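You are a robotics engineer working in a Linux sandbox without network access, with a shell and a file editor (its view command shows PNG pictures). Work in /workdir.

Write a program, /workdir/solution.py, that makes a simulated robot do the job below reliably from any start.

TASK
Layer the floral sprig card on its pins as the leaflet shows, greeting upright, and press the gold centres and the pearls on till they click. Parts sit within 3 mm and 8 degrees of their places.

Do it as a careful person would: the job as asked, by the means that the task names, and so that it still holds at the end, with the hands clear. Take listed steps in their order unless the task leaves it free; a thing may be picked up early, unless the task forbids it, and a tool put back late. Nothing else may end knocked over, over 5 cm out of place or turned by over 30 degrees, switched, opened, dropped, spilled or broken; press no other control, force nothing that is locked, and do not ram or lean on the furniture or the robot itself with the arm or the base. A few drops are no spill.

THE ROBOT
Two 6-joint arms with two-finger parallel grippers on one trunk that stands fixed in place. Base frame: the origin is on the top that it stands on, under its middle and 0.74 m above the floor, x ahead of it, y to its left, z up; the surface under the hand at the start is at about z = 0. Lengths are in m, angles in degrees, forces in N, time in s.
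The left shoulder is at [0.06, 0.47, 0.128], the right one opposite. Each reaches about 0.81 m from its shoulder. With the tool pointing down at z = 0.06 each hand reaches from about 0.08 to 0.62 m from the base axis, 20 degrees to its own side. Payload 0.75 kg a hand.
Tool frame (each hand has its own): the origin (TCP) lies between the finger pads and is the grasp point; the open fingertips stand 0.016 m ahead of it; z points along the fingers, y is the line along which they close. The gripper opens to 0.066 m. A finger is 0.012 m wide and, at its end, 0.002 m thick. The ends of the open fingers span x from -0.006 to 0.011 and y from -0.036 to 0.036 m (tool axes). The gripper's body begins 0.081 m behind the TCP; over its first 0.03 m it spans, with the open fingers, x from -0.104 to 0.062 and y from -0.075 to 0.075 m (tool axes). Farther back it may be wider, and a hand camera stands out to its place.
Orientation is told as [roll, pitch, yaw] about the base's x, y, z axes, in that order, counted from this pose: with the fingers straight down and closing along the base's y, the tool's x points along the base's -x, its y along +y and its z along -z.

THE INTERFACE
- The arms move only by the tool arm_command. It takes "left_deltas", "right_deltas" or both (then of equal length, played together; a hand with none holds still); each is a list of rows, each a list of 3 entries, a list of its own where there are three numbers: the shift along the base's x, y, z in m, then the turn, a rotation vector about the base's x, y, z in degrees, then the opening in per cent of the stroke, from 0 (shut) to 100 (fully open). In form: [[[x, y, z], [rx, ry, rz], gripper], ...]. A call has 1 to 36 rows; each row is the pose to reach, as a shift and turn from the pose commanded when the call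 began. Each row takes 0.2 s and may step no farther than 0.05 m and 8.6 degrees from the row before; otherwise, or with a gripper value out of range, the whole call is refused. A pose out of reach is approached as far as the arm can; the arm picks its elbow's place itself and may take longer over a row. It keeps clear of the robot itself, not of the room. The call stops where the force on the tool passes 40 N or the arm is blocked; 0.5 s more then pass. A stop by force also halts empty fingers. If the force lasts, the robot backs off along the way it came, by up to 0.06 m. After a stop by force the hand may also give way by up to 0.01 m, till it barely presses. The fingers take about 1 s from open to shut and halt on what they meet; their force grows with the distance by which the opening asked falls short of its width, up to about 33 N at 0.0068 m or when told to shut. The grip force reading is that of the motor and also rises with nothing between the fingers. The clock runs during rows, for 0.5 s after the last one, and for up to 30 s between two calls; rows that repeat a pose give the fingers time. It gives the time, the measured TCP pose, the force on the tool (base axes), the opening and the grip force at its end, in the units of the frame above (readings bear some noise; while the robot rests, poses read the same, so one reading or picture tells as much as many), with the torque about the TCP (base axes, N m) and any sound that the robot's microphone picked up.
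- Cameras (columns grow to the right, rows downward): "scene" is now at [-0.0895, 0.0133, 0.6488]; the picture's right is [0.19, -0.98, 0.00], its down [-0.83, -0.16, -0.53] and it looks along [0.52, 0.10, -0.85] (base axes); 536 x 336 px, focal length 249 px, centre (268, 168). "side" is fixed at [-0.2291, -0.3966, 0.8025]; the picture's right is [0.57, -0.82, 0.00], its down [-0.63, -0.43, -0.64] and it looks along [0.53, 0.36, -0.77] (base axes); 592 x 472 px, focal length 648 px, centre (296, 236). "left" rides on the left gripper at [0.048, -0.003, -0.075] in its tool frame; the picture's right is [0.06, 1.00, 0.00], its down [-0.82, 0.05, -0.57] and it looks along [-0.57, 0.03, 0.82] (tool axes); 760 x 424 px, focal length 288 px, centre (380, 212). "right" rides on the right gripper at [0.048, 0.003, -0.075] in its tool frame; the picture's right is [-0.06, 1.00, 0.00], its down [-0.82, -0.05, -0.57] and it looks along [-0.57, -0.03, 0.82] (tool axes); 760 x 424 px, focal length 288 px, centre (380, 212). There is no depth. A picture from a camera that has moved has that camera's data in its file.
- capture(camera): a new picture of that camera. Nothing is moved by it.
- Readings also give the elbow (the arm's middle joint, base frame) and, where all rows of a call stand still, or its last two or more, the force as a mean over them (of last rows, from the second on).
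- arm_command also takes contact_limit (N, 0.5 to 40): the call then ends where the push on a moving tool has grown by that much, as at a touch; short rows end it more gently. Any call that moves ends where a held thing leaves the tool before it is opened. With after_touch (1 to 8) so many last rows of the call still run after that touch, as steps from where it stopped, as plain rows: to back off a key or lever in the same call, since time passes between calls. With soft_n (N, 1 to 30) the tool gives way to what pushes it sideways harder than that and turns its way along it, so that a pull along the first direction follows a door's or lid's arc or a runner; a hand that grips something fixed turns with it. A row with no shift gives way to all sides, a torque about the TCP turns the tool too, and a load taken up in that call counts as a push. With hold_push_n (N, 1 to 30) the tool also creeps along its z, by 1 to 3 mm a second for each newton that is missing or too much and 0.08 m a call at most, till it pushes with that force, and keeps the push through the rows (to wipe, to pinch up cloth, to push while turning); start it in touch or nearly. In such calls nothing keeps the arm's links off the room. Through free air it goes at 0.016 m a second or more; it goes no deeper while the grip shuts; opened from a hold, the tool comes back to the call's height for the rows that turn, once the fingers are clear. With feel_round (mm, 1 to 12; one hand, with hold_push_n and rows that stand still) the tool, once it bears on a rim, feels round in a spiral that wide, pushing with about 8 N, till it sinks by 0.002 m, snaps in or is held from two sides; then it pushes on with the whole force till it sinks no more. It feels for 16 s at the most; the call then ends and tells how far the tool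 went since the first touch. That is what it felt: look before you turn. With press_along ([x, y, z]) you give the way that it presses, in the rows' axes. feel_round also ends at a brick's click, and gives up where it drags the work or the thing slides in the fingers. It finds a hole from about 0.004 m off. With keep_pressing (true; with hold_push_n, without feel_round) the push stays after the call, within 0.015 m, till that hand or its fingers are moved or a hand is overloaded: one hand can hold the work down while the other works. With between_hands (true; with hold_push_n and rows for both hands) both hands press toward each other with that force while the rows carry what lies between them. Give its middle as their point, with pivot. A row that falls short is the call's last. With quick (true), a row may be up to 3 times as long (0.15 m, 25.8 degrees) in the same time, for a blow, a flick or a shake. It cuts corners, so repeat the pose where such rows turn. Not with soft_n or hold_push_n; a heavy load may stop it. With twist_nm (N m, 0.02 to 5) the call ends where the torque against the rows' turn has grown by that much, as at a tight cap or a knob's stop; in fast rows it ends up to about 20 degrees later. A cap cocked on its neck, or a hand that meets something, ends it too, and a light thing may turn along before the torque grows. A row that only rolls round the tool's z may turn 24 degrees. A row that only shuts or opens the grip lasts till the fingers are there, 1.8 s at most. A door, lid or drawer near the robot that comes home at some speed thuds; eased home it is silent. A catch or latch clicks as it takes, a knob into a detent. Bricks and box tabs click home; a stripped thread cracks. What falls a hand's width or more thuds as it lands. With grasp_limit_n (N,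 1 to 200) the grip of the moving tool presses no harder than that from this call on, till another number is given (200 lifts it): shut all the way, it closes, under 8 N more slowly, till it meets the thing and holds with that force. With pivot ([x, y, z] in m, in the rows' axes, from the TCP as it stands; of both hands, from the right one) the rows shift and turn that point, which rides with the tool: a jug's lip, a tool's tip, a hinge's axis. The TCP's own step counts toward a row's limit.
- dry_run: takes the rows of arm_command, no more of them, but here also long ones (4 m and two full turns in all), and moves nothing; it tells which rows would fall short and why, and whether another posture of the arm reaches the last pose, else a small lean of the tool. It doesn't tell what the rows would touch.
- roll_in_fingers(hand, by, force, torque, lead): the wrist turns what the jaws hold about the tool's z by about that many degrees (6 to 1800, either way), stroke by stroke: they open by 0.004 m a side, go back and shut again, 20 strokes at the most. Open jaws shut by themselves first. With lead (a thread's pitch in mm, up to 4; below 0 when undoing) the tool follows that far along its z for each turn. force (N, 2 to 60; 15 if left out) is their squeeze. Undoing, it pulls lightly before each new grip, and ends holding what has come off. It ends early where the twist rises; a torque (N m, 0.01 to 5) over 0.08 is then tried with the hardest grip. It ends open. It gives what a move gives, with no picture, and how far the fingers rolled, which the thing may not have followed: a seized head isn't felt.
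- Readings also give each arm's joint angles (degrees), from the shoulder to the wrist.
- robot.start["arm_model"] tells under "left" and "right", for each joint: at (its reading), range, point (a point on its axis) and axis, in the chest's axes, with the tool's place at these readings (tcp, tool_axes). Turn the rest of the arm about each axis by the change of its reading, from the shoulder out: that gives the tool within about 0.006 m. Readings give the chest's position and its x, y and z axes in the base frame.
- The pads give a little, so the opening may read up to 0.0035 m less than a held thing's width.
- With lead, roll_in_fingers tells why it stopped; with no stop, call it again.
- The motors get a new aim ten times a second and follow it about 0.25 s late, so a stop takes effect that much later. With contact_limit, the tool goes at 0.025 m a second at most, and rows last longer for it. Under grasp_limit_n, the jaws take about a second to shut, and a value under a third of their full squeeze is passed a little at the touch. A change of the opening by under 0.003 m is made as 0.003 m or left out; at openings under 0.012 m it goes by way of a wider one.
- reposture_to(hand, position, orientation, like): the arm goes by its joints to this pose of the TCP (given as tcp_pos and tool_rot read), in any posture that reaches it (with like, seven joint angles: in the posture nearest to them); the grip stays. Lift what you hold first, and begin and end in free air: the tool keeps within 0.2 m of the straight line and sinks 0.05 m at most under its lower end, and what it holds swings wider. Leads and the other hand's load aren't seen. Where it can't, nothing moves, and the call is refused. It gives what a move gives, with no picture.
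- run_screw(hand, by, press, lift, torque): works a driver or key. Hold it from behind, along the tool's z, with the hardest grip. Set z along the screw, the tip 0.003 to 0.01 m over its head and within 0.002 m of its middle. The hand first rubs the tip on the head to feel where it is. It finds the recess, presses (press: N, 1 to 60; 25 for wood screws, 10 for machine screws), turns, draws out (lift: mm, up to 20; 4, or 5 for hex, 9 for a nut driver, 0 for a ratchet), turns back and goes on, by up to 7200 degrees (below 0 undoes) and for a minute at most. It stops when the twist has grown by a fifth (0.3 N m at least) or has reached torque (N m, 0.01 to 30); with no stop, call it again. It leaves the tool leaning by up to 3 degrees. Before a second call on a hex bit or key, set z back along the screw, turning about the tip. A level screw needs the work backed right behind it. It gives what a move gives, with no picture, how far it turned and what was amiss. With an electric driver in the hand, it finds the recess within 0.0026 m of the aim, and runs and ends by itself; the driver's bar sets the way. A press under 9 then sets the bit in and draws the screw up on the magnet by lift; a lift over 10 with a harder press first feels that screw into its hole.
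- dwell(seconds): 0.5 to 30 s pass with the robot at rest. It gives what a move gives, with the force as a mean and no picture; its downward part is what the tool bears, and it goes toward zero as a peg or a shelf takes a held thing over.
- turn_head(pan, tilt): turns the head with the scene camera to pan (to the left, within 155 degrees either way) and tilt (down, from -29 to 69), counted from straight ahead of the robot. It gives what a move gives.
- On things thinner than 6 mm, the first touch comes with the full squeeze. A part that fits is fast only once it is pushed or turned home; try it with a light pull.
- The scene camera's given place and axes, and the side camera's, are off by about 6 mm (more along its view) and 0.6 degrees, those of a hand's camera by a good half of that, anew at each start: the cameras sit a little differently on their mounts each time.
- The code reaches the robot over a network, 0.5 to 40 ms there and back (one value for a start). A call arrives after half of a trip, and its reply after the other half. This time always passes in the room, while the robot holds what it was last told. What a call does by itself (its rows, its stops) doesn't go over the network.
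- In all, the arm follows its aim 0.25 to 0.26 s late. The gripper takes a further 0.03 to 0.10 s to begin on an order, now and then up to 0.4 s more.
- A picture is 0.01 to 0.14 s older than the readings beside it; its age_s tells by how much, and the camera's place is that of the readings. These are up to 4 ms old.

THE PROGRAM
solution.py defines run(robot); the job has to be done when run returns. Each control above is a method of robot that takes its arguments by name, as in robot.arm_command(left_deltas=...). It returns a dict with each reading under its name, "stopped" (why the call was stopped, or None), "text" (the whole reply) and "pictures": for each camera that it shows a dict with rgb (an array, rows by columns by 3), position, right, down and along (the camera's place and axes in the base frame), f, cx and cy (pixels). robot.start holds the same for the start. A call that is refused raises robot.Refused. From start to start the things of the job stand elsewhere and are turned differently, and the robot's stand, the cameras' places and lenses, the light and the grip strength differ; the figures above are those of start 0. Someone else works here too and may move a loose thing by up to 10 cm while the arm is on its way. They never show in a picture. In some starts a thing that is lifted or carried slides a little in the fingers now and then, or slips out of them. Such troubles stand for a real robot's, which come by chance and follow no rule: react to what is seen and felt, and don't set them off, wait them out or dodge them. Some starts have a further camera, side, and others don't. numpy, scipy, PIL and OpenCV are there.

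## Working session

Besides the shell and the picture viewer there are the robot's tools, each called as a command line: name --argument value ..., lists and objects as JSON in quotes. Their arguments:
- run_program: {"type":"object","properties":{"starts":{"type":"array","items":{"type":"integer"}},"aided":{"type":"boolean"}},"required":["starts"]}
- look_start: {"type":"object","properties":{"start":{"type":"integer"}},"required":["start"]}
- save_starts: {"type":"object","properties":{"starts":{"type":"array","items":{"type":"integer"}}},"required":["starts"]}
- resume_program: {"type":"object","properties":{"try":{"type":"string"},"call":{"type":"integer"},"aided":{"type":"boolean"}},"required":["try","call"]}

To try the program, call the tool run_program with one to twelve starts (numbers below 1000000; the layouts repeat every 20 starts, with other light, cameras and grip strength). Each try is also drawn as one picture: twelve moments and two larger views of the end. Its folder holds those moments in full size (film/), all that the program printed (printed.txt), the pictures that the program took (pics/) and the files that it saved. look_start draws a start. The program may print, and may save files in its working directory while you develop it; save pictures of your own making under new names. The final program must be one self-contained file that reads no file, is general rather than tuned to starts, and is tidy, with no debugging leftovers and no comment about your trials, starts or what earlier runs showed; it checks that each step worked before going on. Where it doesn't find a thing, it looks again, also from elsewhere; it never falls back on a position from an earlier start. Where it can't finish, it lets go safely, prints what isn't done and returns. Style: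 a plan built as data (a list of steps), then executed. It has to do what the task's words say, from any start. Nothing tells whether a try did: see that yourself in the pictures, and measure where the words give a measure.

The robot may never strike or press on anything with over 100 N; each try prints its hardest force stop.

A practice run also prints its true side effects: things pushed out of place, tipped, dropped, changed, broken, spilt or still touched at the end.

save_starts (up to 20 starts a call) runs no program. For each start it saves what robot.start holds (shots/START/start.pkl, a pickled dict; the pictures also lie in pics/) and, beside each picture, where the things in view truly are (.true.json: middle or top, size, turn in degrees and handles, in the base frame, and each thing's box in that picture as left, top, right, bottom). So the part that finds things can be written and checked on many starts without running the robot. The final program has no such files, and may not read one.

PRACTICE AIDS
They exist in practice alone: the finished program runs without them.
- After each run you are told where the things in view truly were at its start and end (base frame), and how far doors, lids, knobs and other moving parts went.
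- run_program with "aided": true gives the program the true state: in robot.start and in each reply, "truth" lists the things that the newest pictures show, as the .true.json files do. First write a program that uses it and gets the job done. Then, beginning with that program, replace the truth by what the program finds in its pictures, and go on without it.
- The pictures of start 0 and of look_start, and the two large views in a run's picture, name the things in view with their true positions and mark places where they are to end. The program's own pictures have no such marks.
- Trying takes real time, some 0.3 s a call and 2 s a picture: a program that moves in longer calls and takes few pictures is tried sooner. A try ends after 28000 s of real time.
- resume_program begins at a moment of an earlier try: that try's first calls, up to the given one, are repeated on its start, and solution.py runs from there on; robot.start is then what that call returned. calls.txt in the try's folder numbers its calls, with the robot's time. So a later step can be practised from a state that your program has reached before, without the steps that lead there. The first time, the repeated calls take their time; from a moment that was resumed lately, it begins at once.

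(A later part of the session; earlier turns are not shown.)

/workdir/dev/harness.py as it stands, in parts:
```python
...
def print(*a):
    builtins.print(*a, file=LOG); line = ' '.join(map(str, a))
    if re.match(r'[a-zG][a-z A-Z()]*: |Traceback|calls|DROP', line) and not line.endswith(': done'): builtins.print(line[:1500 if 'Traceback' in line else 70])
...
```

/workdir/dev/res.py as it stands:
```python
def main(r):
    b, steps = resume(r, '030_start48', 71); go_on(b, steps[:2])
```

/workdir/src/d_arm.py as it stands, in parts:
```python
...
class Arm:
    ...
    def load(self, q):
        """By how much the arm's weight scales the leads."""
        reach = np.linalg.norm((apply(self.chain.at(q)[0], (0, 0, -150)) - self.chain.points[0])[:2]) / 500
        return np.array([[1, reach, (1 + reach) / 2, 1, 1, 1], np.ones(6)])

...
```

```bash
cd /workdir; cat src/a_head* src/b_shapes*; cat dev/drop.py dev/all.py; cat dev/harness.py; cat dev/res.sh; ls runs | tail -8; ls runs/055* 
```

```text
"""Layers the floral sprig card on its pins and presses the centres and pearls on.

Lengths are in mm and angles in radians. Poses are 4 x 4 matrices in the card's
frame: x to the card's right, y to its top, z up from the table. A hand's pose is
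that of the point between its fingertips, with the tool's axes.
"""
from collections import defaultdict
from contextlib import suppress
from copy import copy
from dataclasses import dataclass, replace
from itertools import product

import cv2
import numpy as np
from scipy.spatial import cKDTree
from scipy.spatial.transform import Rotation

DEG = np.pi / 180


class Trouble(Exception):
    """A step did not work out."""


class OutOfReach(Trouble):
    """The way of a hand leaves its arm's reach."""


# ---------------------------------------------------------------- geometry

def pose(p=(0, 0, 0), rot=np.eye(3)):
    out = np.eye(4)
    out[:3, :3], out[:3, 3] = rot, p
    return out


def turn(x=0.0, y=0.0, z=0.0):
    return Rotation.from_rotvec([x, y, z]).as_matrix()


def inverse(t):
    return pose(-t[:3, :3].T @ t[:3, 3], t[:3, :3].T)


def apply(t, points):
    return np.asarray(points, float) @ t[:3, :3].T + t[:3, 3]


def nudged(t, twist):
    """The pose shifted by twist[:3] and turned about its origin by twist[3:]."""
    return pose(t[:3, 3] + twist[:3], turn(*twist[3:]) @ t[:3, :3])


def difference(a, b):
    """The twist that takes pose b to pose a."""
    return np.r_[a[:3, 3] - b[:3, 3], Rotation.from_matrix(a[:3, :3] @ b[:3, :3].T).as_rotvec()]


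def raised(t, height):
    return pose(t[:3, 3] + [0, 0, height], t[:3, :3])


def heading(t):
    return np.arctan2(t[1, 0] - t[0, 1], t[0, 0] + t[1, 1])


def wrapped(angle, period=2 * np.pi):
    return (angle + period / 2) % period - period / 2


def unit(v):
    return v / (np.linalg.norm(v, axis=-1, keepdims=True) + 1e-12)


def ramp(x, start, end):
    return np.clip((x - start) / (end - start), 0, 1)


def spread(xy, z, lean, yaw):
    """Covariance of a pose from its standard deviations in mm and degrees."""
    return np.diag(np.square([xy, xy, z, lean * DEG, lean * DEG, yaw * DEG]))


def turned_doubt(doubt, rot):
    both = np.kron(np.eye(2), rot)
    return both @ doubt @ both.T


def circle(radius, angles):
    return radius * np.c_[np.cos(angles), np.sin(angles)]


def at_height(points, z):
    return np.c_[points, np.broadcast_to(z, len(points))]


def along_edges(corners, spacing, closed=True):
    """Points along a polygon's edges, and the edges' directions there."""
    ends = np.roll(corners, -1, axis=0)
    points, ways = [], []
    for a, b in list(zip(corners, ends))[:None if closed else -1]:
        count = max(1, round(np.linalg.norm(b - a) / spacing))
        points.append(a + (np.arange(count)[:, None] + 0.5) / count * (b - a))
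        ways.append(np.tile(unit(b - a), (count, 1)))
    return np.vstack(points), np.vstack(ways)


# ---------------------------------------------------------------- the kit's shapes

MAT_TOP = 9.0
CARD_TOP = 14.0
PANEL_TOP = 16.3
HOLE = 2.47     # radius
PINS = {'pink': (-43, 5, 35.5), 'orange': (2, 21, 35.5), 'yellow': (46, 8, 35.5),
        'left': (-41, -42, 27.5), 'right': (41, -42, 27.5)}


class Flat:
    """A cut-out, given by its upper rim (anticlockwise), the height of its edge, and its holes."""
    halo = 0    # pixels by which its whole outline may seem swollen or shrunk

    def __init__(self, rim, edge, symmetry, holes=((0, 0),), thickness=3.7, spacing=1.5, printed=0):
        self.printed = printed      # radius within which print hides its own colour
        self.edge, self.period, self.top = edge, 2 * np.pi / symmetry, rim[:, 2].max()
        self.holes, self.thickness = at_height(np.reshape(holes, (-1, 2)), 0), thickness
        self.points, self.ways = along_edges(rim, spacing)
        self.radius = np.linalg.norm(self.points[:, :2], axis=1).max()
        self.bore = np.zeros((2, 0, 3))

    def rests(self, leaning):
        """The ways in which it may lie on a level top, or lean on something, as poses."""
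        if not leaning:
            return [pose(rot=turn(z=yaw)) for yaw in np.arange(0, self.period, 2 / self.radius)]
        ways = product(circle(1, np.arange(8) * np.pi / 4), (25 * DEG, 50 * DEG), np.arange(0, self.period, 4 / self.radius))
        return [pose((0, 0, 0.5 * self.radius * np.sin(lean)), turn(*lean * axis) @ turn(z=yaw)) for axis, lean, yaw in ways]

    def gripped(self, axis, scale):
        """The shape squeezed along an axis, with its holes open to view."""
        shape, squeeze = copy(self), np.eye(3) + (scale - 1) * np.outer(axis, axis)
        shape.points, shape.ways = self.points @ squeeze, unit(self.ways @ squeeze)
        ring = at_height(circle(HOLE, -np.arange(24) * np.pi / 12), 0)
        shape.bore = np.array([(self.holes[:, None] + ring @ squeeze).reshape(-1, 3),
                               np.tile(unit(np.cross(ring, [0, 0, 1]) @ squeeze), (len(self.holes), 1))])
        return shape

    def span(self, middle, yaw):
        """The middle and the width of what the fingers close on, set about that middle with that yaw."""
        across = (self.points - middle) @ turn(z=yaw)
        low, high = np.percentile(across[abs(across[:, 0]) < 6.5, 1], (0, 100))
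        return middle + turn(z=yaw)[:, 1] * (low + high) / 2, high - low

    def cover(self, eye):
        facing = np.sum((eye - self.points) * np.cross(self.ways, [0, 0, 1]), axis=1) > 0
        return self.points - facing[:, None] * [0, 0, self.edge]

    def outline(self, eye):
        """Points of the outline as seen from the eye, and its direction there."""
        points, ways = self.bore
        slant = np.sum((eye - points) * np.cross(ways, [0, 0, 1]), axis=1) / eye[2]
        sight = self.thickness * np.linalg.norm((eye - points)[:, :2], axis=1) / eye[2]
        clear = 2 * HOLE * abs(slant) * self.thickness > sight ** 2
        points = points + (slant < 0)[:, None] * [0, 0, self.thickness]
        return np.vstack([self.cover(eye), points[clear]]), np.vstack([self.ways, ways[clear]])


class Round:
    """A convex turned body, given by (radius, height) pairs."""
    period, printed, halo, holes = 0.1, 0, 1.2, np.zeros((1, 3))

    def __init__(self, profile):
        angles = np.arange(48) * np.pi / 24
        self.points = np.vstack([at_height(circle(r, angles), z) for r, z in profile])
        self.radius, _, self.top = self.points.max(axis=0)

    def rests(self, leaning):
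        toppled = pose((-self.top / 2, 0, self.radius), turn(y=np.pi / (4 if leaning else 2)))
        return [np.eye(4), *(pose(rot=turn(z=yaw * 20 * DEG)) @ toppled for yaw in range(18))]

    def gripped(self, axis, scale):
        return self

    def span(self, middle, yaw):
        return middle, 2 * self.radius

    def cover(self, eye):
        sight = unit(-eye)
        across = unit(np.cross(sight, [0.01, 1, 0]))
        rays = self.points - eye
        flat = rays @ np.c_[across, np.cross(across, sight)] / (rays @ sight)[:, None]
        return self.points[cv2.convexHull(np.float32(flat * 1e3), returnPoints=False)[:, 0]]

    def outline(self, eye):
        return along_edges(self.cover(eye), 0.8)


def rectangle(half_x, half_y, z, edge, spacing=3.5):
    corners = np.array([[-1, -1], [1, -1], [1, 1], [-1, 1]]) * [half_x, half_y]
    return Flat(at_height(corners, z), edge, 2, [p[:2] for p in PINS.values()], edge, spacing)


def stem_shape(half_width=2.68, ring=7.14):
    """The stem, about its middle hole."""
    spine = np.array([(-72.8, -23.9), (-59.8, -8), *(PINS[c][:2] for c in ('pink', 'orange', 'yellow')), (71.8, 15.8)])
    spine -= PINS['orange'][:2]
    rim = []
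    for line in (spine, spine[::-1]):
        ways = np.unwrap(np.arctan2(*np.diff(line, axis=0).T[::-1]))
        for joint, before, after in zip(line[1:-1], ways, ways[1:]):
            if abs(joint[0]) < 50:
                neck = np.arcsin(half_width / ring)
                rim.append(joint + circle(ring, np.linspace(before - np.pi + neck, after - neck, 13)))
            else:
                rim.append(joint + circle(half_width, [(before + after - np.pi) / 2]))
        rim.append(line[-1] + circle(half_width, ways[-1] + np.linspace(-np.pi / 2, np.pi / 2, 5)))
    return Flat(at_height(np.vstack(rim), 3.1), 3.0, 1, spine[2:5], 3.1)


def leaf_shape():
    quarter = np.array([(32.9, 0), (30.4, 2.95), (27.3, 5.53), (24.3, 7.45), (21.3, 8.84), (18.2, 9.55), (15.2, 9.45),
                        (12.1, 8.58), (9.1, 7.22), (7.1, 5.4), (4.96, 5), (3.5, 6.1), (1.8, 6.8), (0, 7.05)])
    half = np.vstack([quarter, quarter[-2:0:-1] * [-1, 1]])
    return Flat(at_height(np.vstack([half, -half]), 2.5), 2.5, 2, thickness=2.5)


def blossom_shape(radius, height, cup):
    angles = np.array([-33, -29, -24, -18, -12, -6, 0, 6, 12, 18, 24, 29, 33]) * DEG
    radii = radius * np.interp(abs(angles) / DEG, [0, 6, 12, 18, 24, 29, 33], [1, .985, .97, .923, .873, .795, .713])
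    petal = at_height(circle(radii[:, None], angles), height - cup * (radius - radii * np.cos(angles)))
    return Flat(np.vstack([petal @ turn(z=k * 72 * DEG).T for k in range(5)]), 0, 5)


def banner_shape(length=55.85, width=9.03, notch=4.7):
    half = np.array([(length, -width), (length - notch, 0), (length, width)])
    return Flat(at_height(np.vstack([half, -half]), 5.0), 5.0, 2, [(-41, 0), (41, 0)], 5.0, printed=29)


def cap_shape(radius, height, dome):
    arc = np.linspace(0, np.pi / 2, 8)
    return Round([(radius, 0), *np.c_[radius * np.cos(arc), height - dome * (1 - np.sin(arc))]])


class Ink:
    """The edges of a print, each with the ink on its left."""
    top = halo = 0

    def __init__(self, points, ways):
        self.points, self.ways = points, ways

    def outline(self, eye):
        return self.points, self.ways

    def cover(self, eye):
        return self.points


class Fingers:
    """The edges of both fingers that the hand's own camera sees."""
    SIDE = np.array([(10.1, 15.9, -28), (4.85, 2.14, 0), (4.85, 0, 0), (-4.85, 0, 0), (-16.1, 3.2, -30)])
    top = halo = 0

    def __init__(self, opening):
        self.sides = [(self.SIDE + [0, opening / 2, 0]) * [1, sign, 1] for sign in (1, -1)]

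    def outline(self, eye):
        lines = [along_edges(side[k:k + 2][::sign], 1.0, closed=False)
                 for side, sign in zip(self.sides, (1, -1)) for k in (0, 2, 3)]
        return np.vstack([p[1:-1] for p, _ in lines]), np.vstack([w[1:-1] for _, w in lines])

    def cover(self, eye):
        return self.sides[0]


@dataclass(eq=False)
class Thing:
    name: str
    colour: str
    shape: object
    rest: float                 # height of its underside where it is laid out
    pose: np.ndarray = None     # None while its place is unknown
    doubt: np.ndarray = None    # covariance of the pose
    stand: np.ndarray = None    # points on top of the stand that it was laid out on
    trail: tuple = ()           # where it has been, the latest place first
    slack: tuple = (0, 0)       # how far its height (mm) and its lean (degrees) may be off
    placed: bool = False
    fast: bool = False          # whether it has clicked home

    @property
    def summit(self):
        return self.pose[2, 3] + self.shape.top

    @property
    def toppled(self):
        return self.pose[2, 2] < 0.5

    @property
    def middle(self):
        return apply(self.pose, (0, 0, self.shape.top / 2))

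    @property
    def on_stand(self):
        return self.rest > MAT_TOP and not self.placed and self.pose is not None and abs(self.pose[2, 3] - self.rest) < 0.1

    def note_stand(self):
        if self.on_stand:
            post = apply(self.pose, at_height(circle(7, np.arange(12) * np.pi / 6), 0))
            self.stand = post if len(self.shape.holes) == 1 else self.footprint()

    def note_place(self, place):
        self.trail = (place[:2], *(old for old in self.trail if np.hypot(*(place[:2] - old)) > 25))[:2]

    def lose(self, place):
        """Notes that it is no longer known where it lies, but that it may be near that place."""
        self.pose, self.placed = None, False
        self.note_place(place)

    def footprint(self):
        """Points all over the area under it."""
        return apply(self.pose, np.vstack([self.shape.points[::3] * [share, share, 0] for share in (0.25, 0.5, 0.75, 1)]))


def kit():
    leaves, centre, pearl = leaf_shape(), cap_shape(6.25, 14, 4.9), cap_shape(5.9, 11.7, 4.8)
    things = [
        Thing('card', 'pink', rectangle(85.35, 60.4, 0.3, 0), CARD_TOP),
        Thing('mat', 'grey', rectangle(339.4, 139.5, MAT_TOP, MAT_TOP, 6), 0),
        Thing('panel', 'white', rectangle(82.29, 57.26, 2, 2), 23),
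        Thing('banner', 'navy', banner_shape(), 23),
        Thing('large pink', 'pink', blossom_shape(23.3, 9.8, 0.25), 21),
        Thing('large orange', 'orange', blossom_shape(20.2, 9.8, 0.33), 21),
        Thing('large yellow', 'yellow', blossom_shape(17.74, 9.7, 0.40), 21),
        Thing('small pink', 'pink', blossom_shape(16.77, 8.9, 0.37), 21),
        Thing('small orange', 'orange', blossom_shape(14.55, 8.8, 0.54), 21),
        Thing('small yellow', 'yellow', blossom_shape(12.75, 8.8, 0.68), 21),
        *(Thing(f'leaves {k}', 'green', leaves, 21) for k in (1, 2, 3)),
        Thing('stem', 'green', stem_shape(), 21),
        *(Thing(f'centre {k}', 'gold', centre, MAT_TOP) for k in (1, 2, 3)),
        *(Thing(f'pearl {k}', 'pearl', pearl, MAT_TOP) for k in (1, 2)),
    ]
    return {thing.name: thing for thing in things}

# staged drops, for practising the recovery
import random
DROP = dict(armed=None, rng=None, done=set())
CHANCE = lambda k: 0 if k == 0 else 0.3
_take = Arm.take
def take(arm, thing):
    _take(arm, thing); k = STATE['k']
    if k not in DROP['done']:
        DROP['done'].add(k)
        if DROP['rng'].random() < CHANCE(k): DROP['armed'] = [DROP['rng'].choice([0, 1, 1, 2, 3, 4]), DROP['rng'].random()]
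Arm.take = take
_send2 = Arm.send
def send(a, orders, openings=None, **k):
    d = DROP['armed']
    if d and a.held:
        if d[0] == 0:
            DROP['armed'] = None; asked = a.asked; orders = list(orders); n = int(d[1] * (len(orders) - 1))
            orders = (orders + orders[-1:] * 3)[:n + 3]
            _send2(a, orders, [asked] * n + [a.opening + 7] * 3, **k); print('DROP', a.held.name, a.hand[:3, 3].round())
            _send2(a, [a.eased()] * 3, asked); a.adrift = True
            raise Trouble('staged')
        d[0] -= 1
    return _send2(a, orders, openings, **k)
Arm.send = send
def main(r):
    DROP['rng'] = random.Random(str(r.start['left_tcp_pos']) + str(r.start['pictures']['scene']['position'])); real_run(r)
def main(r): real_run(r)

# ---- dev harness
import pickle, time, os
np.set_printoptions(precision=2, suppress=True, linewidth=220, legacy='1.25')
VERBOSE = True
def tilt(t): return np.arccos(np.clip(t[2, 2], -1, 1))
import builtins, re
LOG = open('log.txt', 'w', buffering=1)
def print(*a):
    builtins.print(*a, file=LOG); line = ' '.join(map(str, a))
    if re.match(r'[a-zG][a-z A-Z()]*: |Traceback|calls|DROP', line) and not line.endswith(': done'): builtins.print(line[:1500 if 'Traceback' in line else 70])
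class Rec:
    def __init__(s, robot): s.r = robot; s.start = robot.start; s.Refused = robot.Refused; s.n = 0; s.npic = 0; s.looks = []; s.truth = None; s.moves = []; s.wr = []
    def __getattr__(s, k):
        if k.startswith('__'): raise AttributeError(k)
        f = getattr(s.r, k)
        def g(**kw):
            out = f(**kw); s.n += 1
            if k == 'capture': s.pic = out['pictures'][kw['camera']]; s.truth = out.get('truth'); s.npic += 1
            else:
                s.last = out
                extra = [l for l in out['text'].split('\n') if not l.startswith(('left_', 'right_', 'chest', 'head', 'clock', 'stops so far', 'right joints', 'left joints'))]
                if extra: print('   call', s.n, extra)
            return out
        return g
def ringdump(b): return b.ring and ((b.ring.shape.points, b.ring.shape.ways), b.ring.pose, b.ring.doubt)
_look = Bench.look
def look(b, arm, *a, **k):
    r = b.robot
    st = dict(side=arm.side, hand=arm.hand, doubt=arm.doubt(), mount=arm.mount, grey=arm.grey, opening=arm.opening, held=arm.held and arm.held.name, squash=arm.squash, grip=arm.grip, grip_doubt=arm.grip_doubt,
              things={n: (t.pose, t.doubt, t.placed, t.slack) for n, t in b.things.items()}, rough=[t.name for t in b.rough], q=arm.q, other={s: (o.hand, o.held and o.held.name, o.grip, o.opening) for s, o in b.arms.items()})
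    st['ring'] = ringdump(b)
    v = _look(b, arm, *a, **k)
    st.update(call=r.n, pic={**r.pic, 'rgb': cv2.imencode('.png', r.pic['rgb'])[1]}, truth=r.truth, after=arm.hand, grip_after=arm.grip, things_after={n: t.pose for n, t in b.things.items()}); r.looks.append(st)
    e = difference(arm.hand, st['hand']); st['other_after'] = {s: (o.hand, o.held and o.held.name, o.grip, o.opening) for s, o in b.arms.items()}; h = a[0] if a else arm
    if VERBOSE: print(f'  look {len(r.looks)-1} call {r.n} {arm.side[0]} at', arm.hand[:3, 3].round(), 'innov', e[:3], 'hits', sum(m.hits for m in v.matches.values()), '/', sum(m.shown for m in v.matches.values()),
        *(('grip', h.grip[:3, 3], 'is', (h.hand @ h.grip)[:3, 3], Rotation.from_matrix((h.hand @ h.grip)[:3, :3]).as_euler('xyz', degrees=True).round(1), v.matches[h.held].hits, v.matches[h.held].shown) if h.held and h.held in v.matches else ()))
    return v
Bench.look = look
_read = Arm.read
def read(a, reply):
    _read(a, reply); a.pinch = reply[f'{a.side}_finger_force']; a.force = a.from_base[:3, :3] @ reply[f'{a.side}_contact_force']
Arm.read = read
_send = Arm.send
def send(a, orders, *x, **k):
    q0 = a.q; o0 = a.order; out = _send(a, orders, *x, **k)
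    a.robot.moves.append((a.robot.n, a.side, len(orders), q0, o0, a.q, a.order, a.leads.mean(0), a.hand, a.force, a.opening)); return out
Arm.send = send
_settle = Arm.settle
def settle(a, goal, tol, *x, **k):
    n = len(a.robot.moves); pt = np.array(k.get('point', x[0] if x else (0, 0, 0)), float); e0 = apply(goal, pt) - apply(a.hand, pt); ok = _settle(a, goal, tol, *x, **k)
    E = np.array([e0] + [apply(goal, pt) - apply(m[8], pt) for m in a.robot.moves[n:]])
    if VERBOSE: print('  settle', ok, 'xy', np.hypot(E[:, 0], E[:, 1]).round(1), 'z', E[:, 2].round(1), 'rot', (difference(goal, a.hand)[3:] / DEG).round(1), 'F', a.force.round())
    return ok
Arm.settle = settle
STATE = dict(k=0, step=None, b=None)
def checkpoint(b):
    r = b.robot; st = STATE['step']
    open(f'ck_{r.n}.pkl', 'wb').write(pickle.dumps(dict(dump(b), k=STATE['k'], thing=st and st.thing and st.thing.name, misses=st and st.misses, base=getattr(b, 'true_base', None))))
    print('CHECKPOINT', r.n, 'step', STATE['k'], 'clock', r.last.get('clock'))
def dump(b):
    return dict(ring=ringdump(b), bench={k: v for k, v in vars(b).items() if isinstance(v, (np.ndarray, int, float, str))}, things={n: {k: v for k, v in vars(t).items() if k != 'shape'} for n, t in b.things.items()}, rough=[t.name for t in b.rough],
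        arms={s: {**{k: v for k, v in vars(a).items() if k not in ('robot', 'chain', 'errors', 'held')}, 'held': a.held and a.held.name, 'errors': vars(a.errors), 'chain': vars(a.chain)} for s, a in b.arms.items()})
def restore(r, path):
    d = pickle.load(open(path, 'rb')); b = Bench.__new__(Bench); vars(b).update(d['bench']); b.robot = r; b.things = kit(); b.card, b.mat, b.panel = b.things['card'], b.things['mat'], b.things['panel']
    for n, t in d['things'].items():
        if n in b.things: vars(b.things[n]).update({k: v for k, v in t.items() if k not in ('name', 'colour', 'rest')})
    b.ring = d.get('ring') and Thing('ring', 'ink', Ink(*d['ring'][0]), PANEL_TOP, *d['ring'][1:], placed=True)
    b.rough = {b.things[n] for n in d['rough']}; b.arms = {}
    for s, x in d['arms'].items():
        a = b.arms[s] = Arm.__new__(Arm); a.adrift = True; vars(a).update(x); a.robot = r; a.held = x['held'] and b.things[x['held']]
        a.errors = Errors(); vars(a.errors).update(x['errors']); a.chain = Chain.__new__(Chain); vars(a.chain).update(x['chain'])
    return b, d
def tr(b, name):
    r = b.robot; out = []
    if getattr(b, 'true_base', None) is None: return out
    name = {'leaves': 'leaf', 'centre': 'gold'}.get(name, name)
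    for t in r.truth or []:
        if name in t['name']: out.append((apply(b.true_base, 1e3 * np.array(t['centre'])).round(1).tolist(), round(t['yaw'] + 90, 1), t['tilt'], t['foot_top_z']))
    return out
_carry_out = carry_out
def carry_out(b, step):
    STATE.update(step=step, b=b); r = b.robot
    if getattr(b, 'true_base', None) is None and r.start.get('truth') and STATE['k'] == 0:
        p = [t for t in r.start['truth'] if t['name'] == 'inked panel'][0]['centre']; b.true_base = pose((1e3*p[1]-230, -(1e3*p[0]+10), 0), turn(z=90*DEG))
    if STATE['k'] == 0: print('map', {n: None if t.pose is None else t.pose[:2, 3].round().tolist() for n, t in b.things.items()}, 'rough', [t.name for t in b.rough])
    checkpoint(b); _carry_out(b, step); t = step.thing
    print('PLACED', t.name, (difference(t.pose, step.target(t))[:3]).round(1), round(wrapped(heading(t.pose) - step.angle * DEG, t.shape.period) / DEG, 1), 'truth', tr(b, step.part)); STATE['k'] += 1; STATE['step'] = None
_regroup = regroup
def regroup(b, arm):
    if arm.side == 'left': print('  TROUBLE truth', tr(b, STATE['step'].part)); checkpoint(b)
    _regroup(b, arm)
    if arm.side == 'right': checkpoint(b)
_choose_grasp = choose_grasp
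def choose_grasp(b, s, t):
    out = _choose_grasp(b, s, t); print(' grasp', t.name, out[0].side, 'at', t.pose[:3, 3].round(1), 'yaw', round(heading(t.pose @ out[1] @ pose(rot=np.diag([1, -1, -1]))) / DEG), 'lean', round(180 - tilt(out[1]) / DEG), 'width', round(out[2], 1)); return out
_squeeze = Arm.squeeze
def squeeze(a, *x): _squeeze(a, *x); print('  squeezed', x, 'opening', round(a.opening, 1), 'pinch', a.pinch)
Arm.squeeze = squeeze
_push = Arm.push
def push(a, start, force):
    try: _push(a, start, force)
    finally: print('  push', force, a.hand[:3, 3], (difference(a.hand, a.truly(start)[0])[3:] / DEG).round(1), a.force, a.clicked)
Arm.push = push
_examine = Bench.examine
def examine(b, v, t, radius):
    p = t.pose; ok = _examine(b, v, t, radius)
    print('   examine', t.name, ok, v.matches[t].hits, v.matches[t].shown, 'moved', (t.pose - p)[:3, 3].round(1), 'to', t.pose[:3, 3].round(1), Rotation.from_matrix(t.pose[:3, :3]).as_euler('xyz', degrees=True).round(1)); return ok
Bench.examine = examine
_locate = Bench.locate
def locate(b, t, place):
    t0 = time.process_time(); ok = _locate(b, t, place)
    print('   locate', t.name, np.round(place), ok, *((t.pose[:3, 3].round(1), 'up', t.pose[:3, 2].round(2), 'yaw', round(heading(t.pose) / DEG), t.slack) if ok else ()), 'truth', tr(b, STATE['step'].part), 'cpu', round(time.process_time() - t0)); b.robot.looks[-1]['locate'] = (t.name, place)
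    return ok
Bench.locate = locate
real_run = run
def resume(r, run_name, call):
    b, d = restore(r, f'/workdir/runs/{run_name}/ck_{call}.pkl'); r.n = call; r.last = r.start; STATE['k'] = d['k']
    steps = [replace(s) for s in PLAN[d['k']:]]; steps[0].thing = d['thing'] and b.things[d['thing']]; steps[0].misses = d.get('misses') or 0; STATE['step'] = steps[0]
    return b, steps
def go_on(b, steps):
    try:
        for s in steps: carry_out(b, s)
    finally: leave(b)
def run(robot):
    r = Rec(robot); t0 = time.time()
    try: main(r)
    except Exception:
        import traceback; print(traceback.format_exc()[-1500:])
    finally:
        pickle.dump((r.looks, r.moves), open('data.pkl', 'wb')); print('calls', r.n, 'pics', r.npic, 'real', round(time.time() - t0), 'cpu', round(time.process_time()))
#!/bin/bash
# res.sh RUN CALL [number of steps]
cd /workdir; echo "def main(r):
    b, steps = resume(r, '$1', $2); go_on(b, steps[:${3:-99}])" > dev/res.py; dev/build.sh res.py
055_start70
055_start71
055_start72
055_start73
055_start74
055_start75
055_start76
055_start77
runs/055_start70:
calls.txt
ck_114.pkl
ck_148.pkl
ck_195.pkl
ck_249.pkl
ck_266.pkl
ck_270.pkl
ck_275.pkl
ck_29.pkl
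ck_305.pkl
ck_340.pkl
ck_358.pkl
ck_360.pkl
ck_366.pkl
ck_372.pkl
ck_377.pkl
ck_420.pkl
ck_439.pkl
ck_443.pkl
ck_480.pkl
ck_528.pkl
ck_575.pkl
ck_627.pkl
ck_639.pkl
ck_640.pkl
ck_671.pkl
ck_77.pkl
data.pkl
film
film.png
log.txt
pics
printed.txt
solution.py

runs/055_start71:
calls.txt
ck_100.pkl
ck_103.pkl
ck_112.pkl
ck_130.pkl
ck_131.pkl
ck_180.pkl
ck_211.pkl
ck_244.pkl
ck_274.pkl
ck_29.pkl
ck_308.pkl
ck_335.pkl
ck_364.pkl
ck_386.pkl
ck_389.pkl
ck_392.pkl
ck_396.pkl
ck_406.pkl
ck_438.pkl
ck_476.pkl
ck_521.pkl
ck_557.pkl
ck_592.pkl
ck_614.pkl
ck_619.pkl
ck_649.pkl
ck_653.pkl
ck_656.pkl
ck_71.pkl
ck_90.pkl
ck_93.pkl
ck_94.pkl
ck_97.pkl
data.pkl
film
film.png
log.txt
pics
printed.txt
solution.py

runs/055_start72:
calls.txt
ck_1039.pkl
ck_1041.pkl
ck_1060.pkl
ck_1063.pkl
ck_1074.pkl
ck_1077.pkl
ck_126.pkl
ck_143.pkl
ck_144.pkl
ck_185.pkl
ck_213.pkl
ck_251.pkl
ck_286.pkl
ck_29.pkl
ck_305.pkl
ck_308.pkl
ck_311.pkl
ck_318.pkl
ck_328.pkl
ck_363.pkl
ck_381.pkl
ck_383.pkl
ck_388.pkl
ck_395.pkl
ck_405.pkl
ck_423.pkl
ck_426.pkl
ck_430.pkl
ck_431.pkl
ck_436.pkl
ck_445.pkl
ck_494.pkl
ck_498.pkl
ck_503.pkl
ck_514.pkl
ck_558.pkl
ck_592.pkl
ck_607.pkl
ck_611.pkl
ck_661.pkl
ck_693.pkl
ck_696.pkl
ck_739.pkl
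ck_741.pkl
ck_753.pkl
ck_755.pkl
ck_79.pkl
ck_794.pkl
ck_797.pkl
ck_837.pkl
ck_840.pkl
ck_849.pkl
ck_851.pkl
ck_889.pkl
ck_892.pkl
ck_905.pkl
ck_908.pkl
ck_917.pkl
ck_919.pkl
ck_954.pkl
ck_957.pkl
ck_979.pkl
ck_983.pkl
ck_993.pkl
ck_996.pkl
data.pkl
film
film.png
log.txt
pics
printed.txt
solution.py

runs/055_start73:
calls.txt
ck_101.pkl
ck_117.pkl
ck_118.pkl
ck_164.pkl
ck_178.pkl
ck_179.pkl
ck_225.pkl
ck_239.pkl
ck_240.pkl
ck_279.pkl
ck_29.pkl
ck_297.pkl
ck_299.pkl
ck_302.pkl
ck_308.pkl
ck_317.pkl
ck_319.pkl
ck_339.pkl
ck_340.pkl
ck_378.pkl
ck_416.pkl
ck_451.pkl
ck_471.pkl
ck_474.pkl
ck_479.pkl
ck_486.pkl
ck_495.pkl
ck_532.pkl
ck_577.pkl
ck_625.pkl
ck_674.pkl
ck_69.pkl
ck_708.pkl
ck_710.pkl
ck_712.pkl
ck_763.pkl
data.pkl
film
film.png
log.txt
pics
printed.txt
solution.py

runs/055_start74:
calls.txt
ck_125.pkl
ck_160.pkl
ck_178.pkl
ck_183.pkl
ck_189.pkl
ck_220.pkl
ck_249.pkl
ck_276.pkl
ck_29.pkl
ck_309.pkl
ck_329.pkl
ck_332.pkl
ck_335.pkl
ck_336.pkl
ck_380.pkl
ck_411.pkl
ck_438.pkl
ck_440.pkl
ck_491.pkl
ck_538.pkl
ck_579.pkl
ck_598.pkl
ck_602.pkl
ck_606.pkl
ck_613.pkl
ck_655.pkl
ck_692.pkl
ck_90.pkl
data.pkl
film
film.png
log.txt
pics
printed.txt
solution.py

runs/055_start75:
calls.txt
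ck_102.pkl
ck_123.pkl
ck_126.pkl
ck_131.pkl
ck_134.pkl
ck_145.pkl
ck_180.pkl
ck_206.pkl
ck_245.pkl
ck_261.pkl
ck_263.pkl
ck_29.pkl
ck_301.pkl
ck_318.pkl
ck_319.pkl
ck_381.pkl
ck_414.pkl
ck_420.pkl
ck_424.pkl
ck_479.pkl
ck_517.pkl
ck_539.pkl
ck_540.pkl
ck_543.pkl
ck_544.pkl
ck_565.pkl
ck_571.pkl
ck_574.pkl
ck_615.pkl
ck_656.pkl
ck_694.pkl
ck_70.pkl
ck_740.pkl
ck_805.pkl
ck_845.pkl
ck_863.pkl
ck_866.pkl
ck_910.pkl
ck_912.pkl
ck_916.pkl
data.pkl
film
film.png
log.txt
pics
printed.txt
solution.py

runs/055_start76:
calls.txt
ck_118.pkl
ck_120.pkl
ck_121.pkl
ck_122.pkl
ck_123.pkl
ck_124.pkl
ck_125.pkl
ck_126.pkl
ck_127.pkl
ck_128.pkl
ck_129.pkl
ck_130.pkl
ck_131.pkl
ck_132.pkl
ck_133.pkl
ck_29.pkl
ck_71.pkl
ck_89.pkl
ck_91.pkl
data.pkl
film
film.png
log.txt
pics
printed.txt
solution.py

runs/055_start77:
calls.txt
ck_144.pkl
ck_184.pkl
ck_214.pkl
ck_226.pkl
ck_230.pkl
ck_266.pkl
ck_284.pkl
ck_287.pkl
ck_29.pkl
ck_292.pkl
ck_310.pkl
ck_314.pkl
ck_351.pkl
ck_390.pkl
ck_415.pkl
ck_455.pkl
ck_472.pkl
ck_473.pkl
ck_476.pkl
ck_477.pkl
ck_532.pkl
ck_599.pkl
ck_611.pkl
ck_615.pkl
ck_664.pkl
ck_712.pkl
ck_735.pkl
ck_740.pkl
ck_744.pkl
ck_752.pkl
ck_78.pkl
ck_808.pkl
ck_854.pkl
ck_856.pkl
ck_858.pkl
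ck_92.pkl
ck_93.pkl
data.pkl
film
film.png
log.txt
pics
printed.txt
solution.py
```

```bash
cd /workdir; sed -n '/CHECKPOINT 71/,$p' runs/055_start76/log.txt | cut -c1-220 | head -90
```

```text
CHECKPOINT 71 step 1 clock 115.0
 grasp stem left at [-229.7  137.1   21. ] yaw 180 lean 0 width 14.2
  look 19 call 73 l at [-230.  137.   54.] innov [-0.78 -0.56 -0.36] hits 417 / 481
   examine stem True 167 182 moved [-0.  0. -0.] to [-229.7  137.2   21. ] [-0.   0.   0.1]
  look 20 call 76 l at [-229.  138.   26.] innov [0.09 0.14 0.13] hits 203 / 218
  settle False xy [1.1 1.1] z [-6.1  1.4] rot [ 0.7 -0.9  0.2] F [-1. -0.  2.]
  settle True xy [1.1 0.6] z [ 1.4 -0. ] rot [ 0.5 -0.8  0.1] F [ 7.  8. -2.]
  squeezed (7, -51.93582926109215) opening 13.9 pinch 8.9
  settle True xy [0.  0.6 0.5 0.5] z [8.  6.7 3.3 1.3] rot [-0.3  0.3 -0. ] F [ 1.  3. -7.]
  look 21 call 85 l at [-229.  139.   48.] innov [0.03 0.1  0.07] hits 276 / 303 grip [-0.7   0.03 -1.04] is [-228.55  138.6    49.18] [ 0.6 -1.1 -0.1] 172 179
  look 22 call 87 l at [ 0. 20. 40.] innov [0.05 0.46 0.03] hits 311 / 338 grip [-0.72  0.02 -1.07] is [ 0.86 19.58 40.8 ] [-0.1  0.1 -0.4] 170 179
DROP stem [ 2. 21. 40.]
stem: staged
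  TROUBLE truth []
CHECKPOINT 89 step 1 clock 139.8
  look 23 call 90 l at [ 2. 22. 40.] innov [-0.14  0.11 -0.01] hits 190 / 225 grip [0.4  0.01 0.03] is [ 2.05 21.54 39.72] [-1.  -6.1 -0.7] 55 73
  settle True xy [0.  0.5] z [6.  1.2] rot [-0.2  0.4 -0. ] F [ 0.  0. -6.]
CHECKPOINT 91 step 1 clock 140.8
  look 24 call 94 l at [ 3. 22. 42.] innov [-0.2  -0.07 -0.29] hits 191 / 229 grip [ 0.32 -0.03  0.05] is [ 2.65 21.67 41.88] [ 0.6 -3.8 -0.6] 52 74
  settle True xy [0.5 1.4 1.9 0.6] z [-1.9 -0.3  0.3 -0.5] rot [ 0.8 -0.  -0.1] F [-2.  0. -1.]
  look 25 call 98 l at [ 3. 21. 41.] innov [ 0.08 -0.27  0.21] hits 219 / 247 grip [1.   0.12 2.61] is [ 1.35 20.67 38.28] [ -2.  -15.6  -1.2] 76 91
  settle False xy [1.4 0.1 1.4 1.4 1.8 1.3 0.8] z [-0.   0.6  1.8  0.3  0.3  0.7  0.4] rot [1.  6.2 0.7] F [9. 3. 3.]
  look 26 call 105 l at [ 4. 20. 40.] innov [-0.86  0.04 -0.17] hits 217 / 250 grip [0.58 0.21 2.89] is [ 2.16 20.52 37.28] [ 0.6 -6.7 -1.2] 67 90
  settle False xy [0.8 1.  1.1 0.7 1.  0.8 1.1] z [ 0.7 -0.   1.9  0.5 -0.4  6.2  5.3] rot [0.5 2.  0.6] F [11.  2.  1.]
  look 27 call 112 l at [ 3. 20. 35.] innov [-0.23  0.   -0.01] hits 205 / 257 grip [-1.15  0.42  2.13] is [ 3.32 20.89 32.65] [-1.9 -7.4 -1.2] 54 97
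stem: the left arm drifts off
  TROUBLE truth []
CHECKPOINT 118 step 1 clock 176.0
  look 28 call 119 l at [-3. 14. 26.] innov [-0.73 -1.08  0.48] hits 151 / 255 grip [-1.15  0.42  2.13] is [-3.05 14.43 23.33] [-1.9 -4.1 -1.2] 15 100
CHECKPOINT 120 step 1 clock 177.2
stem: the left arm cannot reach [-4.  9. 38.]
  TROUBLE truth []
CHECKPOINT 120 step 1 clock 177.2
CHECKPOINT 121 step 1 clock 178.6
stem: the left arm cannot reach [-5.  3. 36.]
  TROUBLE truth []
CHECKPOINT 121 step 1 clock 178.6
CHECKPOINT 122 step 1 clock 180.0
stem: the left arm cannot reach [-6. -1. 53.]
  TROUBLE truth []
CHECKPOINT 122 step 1 clock 180.0
CHECKPOINT 123 step 1 clock 181.3
stem: the left arm cannot reach [-7. -5. 54.]
  TROUBLE truth []
CHECKPOINT 123 step 1 clock 181.3
CHECKPOINT 124 step 1 clock 182.7
stem: the left arm cannot reach [ -7. -10.  54.]
  TROUBLE truth []
CHECKPOINT 124 step 1 clock 182.7
CHECKPOINT 125 step 1 clock 184.0
stem: the left arm cannot reach [ -7. -15.  53.]
  TROUBLE truth []
CHECKPOINT 125 step 1 clock 184.0
CHECKPOINT 126 step 1 clock 185.3
stem: the left arm cannot reach [ -7. -19.  54.]
  TROUBLE truth []
CHECKPOINT 126 step 1 clock 185.3
CHECKPOINT 127 step 1 clock 186.7
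stem: the left arm cannot reach [ -7. -22.  53.]
  TROUBLE truth []
CHECKPOINT 127 step 1 clock 186.7
CHECKPOINT 128 step 1 clock 188.1
stem: the left arm cannot reach [ -8. -22.  53.]
  TROUBLE truth []
CHECKPOINT 128 step 1 clock 188.1
CHECKPOINT 129 step 1 clock 189.5
stem: the left arm cannot reach [ -9. -22.  54.]
  TROUBLE truth []
CHECKPOINT 129 step 1 clock 189.5
CHECKPOINT 130 step 1 clock 190.8
stem: the left arm cannot reach [-11. -23.  54.]
  TROUBLE truth []
CHECKPOINT 130 step 1 clock 190.8
CHECKPOINT 131 step 1 clock 192.2
stem: the left arm cannot reach [-12. -23.  54.]
  TROUBLE truth []
CHECKPOINT 131 step 1 clock 192.2
CHECKPOINT 132 step 1 clock 193.6
stem: the left arm cannot reach [-12. -23.  54.]
  TROUBLE truth []
CHECKPOINT 132 step 1 clock 193.6
CHECKPOINT 133 step 1 clock 194.9
Gave up: stem failed 15 times. Not done: stem, leaves (pink pin), leaves (orange pin), leaves (yellow pin), large pink (pink pin), large orange (orange pin), large yellow (yellow pin), small pink (pink pin), small orange
calls 136 pics 32 real 390 cpu 9
```

```bash
cd /workdir; cat > /tmp/op.py <<'E'
import pickle,glob,collections,numpy as np
D=collections.defaultdict(list)
for d in sorted(glob.glob('runs/05[2-5]_*')):
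    try: looks,moves=pickle.load(open(d+'/data.pkl','rb'))
    except Exception as e: continue
    for l in looks:
        if l['held']:
            n=l['held'].rstrip(' 123')
            D[n].append(l['opening'])
for n,v in D.items():
    v=np.sort(v); print(n,len(v),np.percentile(v,[0,2,5,10,25,50,75,100]).round(1), np.unique(v.round(0),return_counts=True))
E
python3 /tmp/op.py
```

```text
stem 126 [ 0.   0.   0.1 13.6 13.8 14.  14.  14.1] (array([ 0., 14.]), array([ 11, 115]))
leaves 309 [ 0.   0.3 13.7 13.8 13.9 14.  14.1 18.5] (array([ 0.,  2.,  6., 14., 18.]), array([  8,   1,   1, 276,  23]))
large pink 97 [37.2 37.4 37.4 37.4 37.6 38.  38.1 38.7] (array([37., 38., 39.]), array([14, 76,  7]))
large orange 110 [31.8 31.8 31.8 31.9 32.1 32.4 32.6 33. ] (array([32., 33.]), array([76, 34]))
large yellow 115 [ 0.  30.2 30.2 30.2 30.4 30.9 31.1 31.2] (array([ 0., 30., 31.]), array([ 2, 39, 74]))
small pink 102 [ 0.   0.   0.  22.  28.3 28.7 29.2 29.5] (array([ 0., 17., 21., 28., 29., 30.]), array([ 8,  1,  2, 20, 67,  4]))
small orange 126 [ 0.   0.   0.   0.  25.2 25.4 25.5 25.8] (array([ 0., 15., 17., 23., 25., 26.]), array([14,  1,  2,  1, 50, 58]))
small yellow 115 [ 0.   0.   0.  17.  22.4 22.4 22.5 22.9] (array([ 0., 14., 22., 23.]), array([11,  1, 75, 28]))
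centre 407 [ 5.  11.6 11.7 11.8 11.8 12.  12.2 12.4] (array([ 5.,  7., 11., 12.]), array([  1,   1,   5, 400]))
banner 101 [ 0.   0.   0.  17.4 17.4 17.4 17.5 17.8] (array([ 0.,  2., 17., 18.]), array([ 6,  1, 52, 42]))
pearl 197 [ 6.  10.7 10.8 10.8 10.9 10.9 11.1 11.3] (array([ 6., 11.]), array([  1, 196]))
```

```bash
cd /workdir; cat > /tmp/mv.py <<'E'
import pickle,sys,numpy as np
np.set_printoptions(precision=1,suppress=True,linewidth=200)
looks,moves=pickle.load(open(sys.argv[1]+'/data.pkl','rb'))
for m in moves:
    if int(sys.argv[2])<=m[0]<=int(sys.argv[3]): print(m[0],m[1],m[2],'q',np.degrees(m[5]),'ord-q',np.degrees(m[6]-m[5]),'hand',m[8][:3,3],'z',m[8][:3,2].round(2)*100,'F',m[9],round(m[10],1))
d=pickle.load(open(sys.argv[1]+'/ck_29.pkl','rb')); print(np.degrees(d['arms']['left']['chain']['range']))
E
python3 /tmp/mv.py runs/055_start76 86 126; grep -n "call 1[12][0-9]" runs/055_start76/log.txt | cut -c1-200 | head
```

```text
86 left 15 q [ 71.   36.4  68.7   0.8  75.4 -16.1] ord-q [ 0.  -0.1 -0.8  0.2  0.3  0.2] hand [ 0.1 19.1 39.7] z [  -3.   -2. -100.] F [-0.4 -1.2  2. ] 13.9
88 left 5 q [ 71.   36.4  68.6   0.6  74.8 -15.7] ord-q [ 0.  -0.9 -0.6  0.  -0.   0.1] hand [ 2.5 21.4 39.7] z [  -2.   -1. -100.] F [-6.5 -2.3 -1. ] 20.9
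89 left 3 q [ 71.   36.5  68.5   0.6  74.8 -15.7] ord-q [ 0.  -0.9 -0.5  0.  -0.   0. ] hand [ 2.6 21.4 39.8] z [  -2.   -1. -100.] F [-7.5 -2.7 -0.5] 0.0
91 left 2 q [ 71.1  35.9  68.5   0.5  74.9 -15.6] ord-q [ 0.  -2.2 -0.5  0.1 -0.1 -0.1] hand [ 2.9 21.7 44.6] z [  -1.   -1. -100.] F [ 0.   0.3 -5.7] 0.0
93 left 8 q [ 72.2  41.1  60.   -2.1  84.1 -13.5] ord-q [ 0.2 -0.5  0.1 -0.3 -0.2  0.3] hand [ 3.2 21.8 42.2] z [-12.   0. -99.] F [2.  0.8 4.7] 0.0
95 left 5 q [ 72.2  43.3  56.5  -2.   87.2 -13.1] ord-q [ 0.  -0.6 -0.4  0.1 -0.1 -0.1] hand [ 4.5 22.  40.3] z [-15.  -1. -99.] F [-17.8  -6.4  -0.7] 0.0
96 left 5 q [ 72.2  44.4  54.6  -1.9  89.  -13.1] ord-q [-0.  -0.6 -0.5 -0.1  0.3 -0.1] hand [ 5.1 21.3 39.7] z [-17.  -2. -99.] F [-8.1 -2.6  0. ] 0.0
97 left 5 q [ 72.2  44.4  54.6  -1.9  89.6 -13.1] ord-q [ 0.  -1.  -0.5 -0.  -0.1 -0. ] hand [ 2.7 20.9 40.5] z [-18.  -2. -98.] F [-2.   0.  -0.9] 0.0
99 left 5 q [ 72.5  46.3  51.4  -2.6  92.4 -12.7] ord-q [ 0.1 -0.7 -0.4  0.   0.1  0.1] hand [ 4.1 21.1 40.1] z [-21.  -2. -98.] F [5.2 1.7 2.5] 0.0
100 left 5 q [ 72.9  48.2  48.4  -3.2  95.  -12.3] ord-q [-0.  -0.7 -0.6  0.1  0.3  0.1] hand [ 5.  20.  38.8] z [-23.  -1. -97.] F [10.3  3.1  3.5] 0.0
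101 left 5 q [ 73.1  49.5  45.9  -3.9  97.8 -12. ] ord-q [ 0.1 -0.3 -1.1  0.1  0.2  0.1] hand [ 3.5 19.9 40.3] z [-26.  -1. -96.] F [-21.5  -5.7  -1.5] 0.0
102 left 5 q [ 73.2  51.2  43.2  -4.5 100.4 -11.9] ord-q [ 0.1 -0.4 -1.   0.2  0.2  0.2] hand [ 2.6 20.8 40.2] z [-29.  -1. -96.] F [-22.8  -6.   -1.9] 0.0
103 left 5 q [ 73.3  52.9  40.2  -4.8 102.8 -11.8] ord-q [ 0.2 -0.5 -0.9 -0.   0.3  0.3] hand [ 3.1 21.2 39.8] z [-31.  -1. -95.] F [-17.2  -4.5  -2.7] 0.0
104 left 5 q [ 73.6  55.   36.5  -5.3 105.6 -11.7] ord-q [ 0.  -0.8 -0.2  0.  -0.1  0.1] hand [ 4.5 20.3 40. ] z [-33.  -0. -94.] F [9.3 2.7 3.2] 0.0
106 left 5 q [ 73.6  56.4  33.8  -5.4 107.8 -11.6] ord-q [ 0.  -0.4 -0.9  0.   0.2 -0.2] hand [ 3.6 20.1 40.5] z [-34.  -1. -94.] F [-11.8  -3.    0.2] 0.0
107 left 5 q [ 73.6  58.7  29.9  -5.4 110.5 -11.9] ord-q [ 0.  -1.2  0.1 -0.1 -0.3 -0. ] hand [ 4.2 19.9 38.6] z [-36.  -2. -93.] F [-20.9  -5.2  -2.5] 0.0
108 left 5 q [ 73.6  60.4  26.5  -5.6 112.7 -12. ] ord-q [ 0.  -0.8 -0.2  0.1 -0.2 -0.1] hand [ 4.6 20.5 40. ] z [-37.  -2. -93.] F [-22.7  -6.2  -1.8] 0.0
109 left 5 q [ 73.6  61.7  23.9  -5.6 114.5 -11.9] ord-q [ 0.  -0.5 -0.8 -0.1  0.2 -0.3] hand [ 4.9 20.3 40.8] z [-38.  -2. -93.] F [-21.   -5.8  -1.5] 0.0
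110 left 5 q [ 73.6  63.6  21.7  -5.8 115.8 -12.1] ord-q [-0.  -0.9 -1.3  0.1  0.7 -0.1] hand [ 4.3 20.2 34.3] z [-39.  -2. -92.] F [19.1  4.7  3.6] 0.0
111 left 5 q [ 73.5  64.3  20.4  -5.8 116.8 -12.4] ord-q [ 0.   0.1 -2.5 -0.1  1.2  0.1] hand [ 3.4 20.5 35.1] z [-40.  -2. -92.] F [10.9  2.   0.7] 0.0
113 left 5 q [ 73.6  65.4  18.3  -6.2 118.4 -12.3] ord-q [ 0.1 -0.2 -1.9  0.1  1.  -0.3] hand [ 2.  20.7 35.1] z [-41.  -2. -91.] F [14.8  3.5  4.2] 0.0
114 left 5 q [ 73.6  66.5  16.   -6.5 120.  -12.5] ord-q [ 0.1 -0.  -2.   0.1  0.8 -0. ] hand [ 0.8 20.6 35.9] z [-42.  -2. -91.] F [9.6 3.5 5. ] 0.0
115 left 5 q [ 73.6  67.6  13.8  -6.6 121.5 -12.5] ord-q [ 0.2  0.2 -2.1 -0.1  0.9 -0.3] hand [ 0.1 20.3 36.9] z [-42.  -2. -91.] F [-3.5 -0.9  1.6] 0.0
116 left 5 q [ 73.8  66.9  15.3  -6.6 120.9 -12.5] ord-q [ 0.   2.1 -5.8 -0.2  2.9 -0.4] hand [-0.3 18.9 36.7] z [-42.  -2. -91.] F [4.3 1.1 3.2] 0.0
117 left 5 q [ 73.9  67.6  14.2  -6.5 121.5 -12.5] ord-q [ 0.   0.9 -3.3 -0.3  1.8 -0.4] hand [-0.1 17.7 35.1] z [-43.  -2. -90.] F [ 0.9 -0.3  2.5] 0.0
118 left 5 q [ 74.1  67.6  16.6  -6.6 120.4 -12.4] ord-q [-0.2  1.9 -6.8 -0.3  3.4 -0.6] hand [-2.4 15.1 25.3] z [-45.  -2. -89.] F [ 9.7  1.4 -0.1] 0.0
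120 left 3 q [ 74.7  67.1  18.5  -6.5 119.7 -12.3] ord-q [-0.7 -0.1 -2.9 -0.4  1.5 -0.3] hand [-3.6  8.5 21.7] z [-46.  -2. -89.] F [17.2  2.9  1.8] 7.7
121 left 3 q [ 75.3  65.8  21.8  -6.4 118.3 -12.1] ord-q [-0.7  0.7 -4.3 -0.5  2.2 -0.4] hand [-4.8  3.1 19.1] z [-47.  -2. -88.] F [-3.4 -2.  -2.5] 16.6
122 left 3 q [ 75.9  65.2  23.1  -6.5 118.1 -12.1] ord-q [-0.7  0.1 -2.3 -0.1  1.1 -0.3] hand [-5.7 -1.3 19.4] z [-48.  -2. -88.] F [-16.9  -5.3  -0.3] 25.4
123 left 3 q [ 76.2  65.1  23.3  -6.4 118.6 -12.2] ord-q [-0.5 -0.4 -1.1 -0.3  0.3 -0.2] hand [-6.7 -5.4 21.4] z [-48.  -2. -87.] F [-20.8  -5.1  -0.9] 34.2
124 left 3 q [ 76.8  65.1  23.6  -6.4 118.7 -12.1] ord-q [-0.7 -0.6 -1.3 -0.2  0.5 -0.3] hand [ -6.8 -10.3  19.5] z [-49.  -1. -87.] F [ 6.1 -0.1 -0.1] 43.0
125 left 3 q [ 77.3  65.2  23.7  -6.4 118.9 -12. ] ord-q [-0.7 -0.7 -1.1 -0.2  0.4 -0.4] hand [ -6.7 -14.7  19.2] z [-50.  -1. -87.] F [23.6  2.4  3.6] 51.7
126 left 3 q [ 77.8  65.   24.   -6.5 119.  -11.9] ord-q [-0.6 -0.5 -1.2 -0.2  0.4 -0.4] hand [ -6.5 -18.5  20.3] z [-50.  -1. -87.] F [17.5  1.9  3.2] 60.5
[[-175.  175.]
 [-104.   70.]
 [   2.  178.]
 [-175.  175.]
 [-105.  126.]
 [-175.  175.]]
67:  look 27 call 112 l at [ 3. 20. 35.] innov [-0.23  0.   -0.01] hits 205 / 257 grip [-1.15  0.42  2.13] is [ 3.32 20.89 32.65] [-1.9 -7.4 -1.2] 54 97
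71:  look 28 call 119 l at [-3. 14. 26.] innov [-0.73 -1.08  0.48] hits 151 / 255 grip [-1.15  0.42  2.13] is [-3.05 14.43 23.33] [-1.9 -4.1 -1.2] 15 100
```

```bash
cd /workdir; for r in 047 048 049 050 051 052; do n=$(ls -d runs/${r}_* 2>/dev/null | wc -l); echo "== $r ($n)"; cat runs/${r}_*/log.txt 2>/dev/null | grep -E '^[a-zG][a-z A-Z()]*: ' | grep -v ': done' | sed -E 's/ \([a-z]+ pin\)//' | cut -c1-70 | sort | uniq -c | sort -rn | head -14; done
```

```text
== 047 (4)
== 048 (4)
== 049 (3)
== 050 (2)
== 051 (3)
== 052 (12)
     13 leaves: the right arm was stopped: stopped in row 4 (right hand): the 
      3 pearl: it is not where it was
      3 centre: it is not where it was
      1 stem: it missed its pins
      1 leaves: the right arm was stopped: stopped in row 2 (right hand): the 
      1 leaves: it is not where it was
      1 centre: it has to be taken anew
      1 Gave up: leaves failed 15 times. Not done: leaves (yellow pin), large 
```

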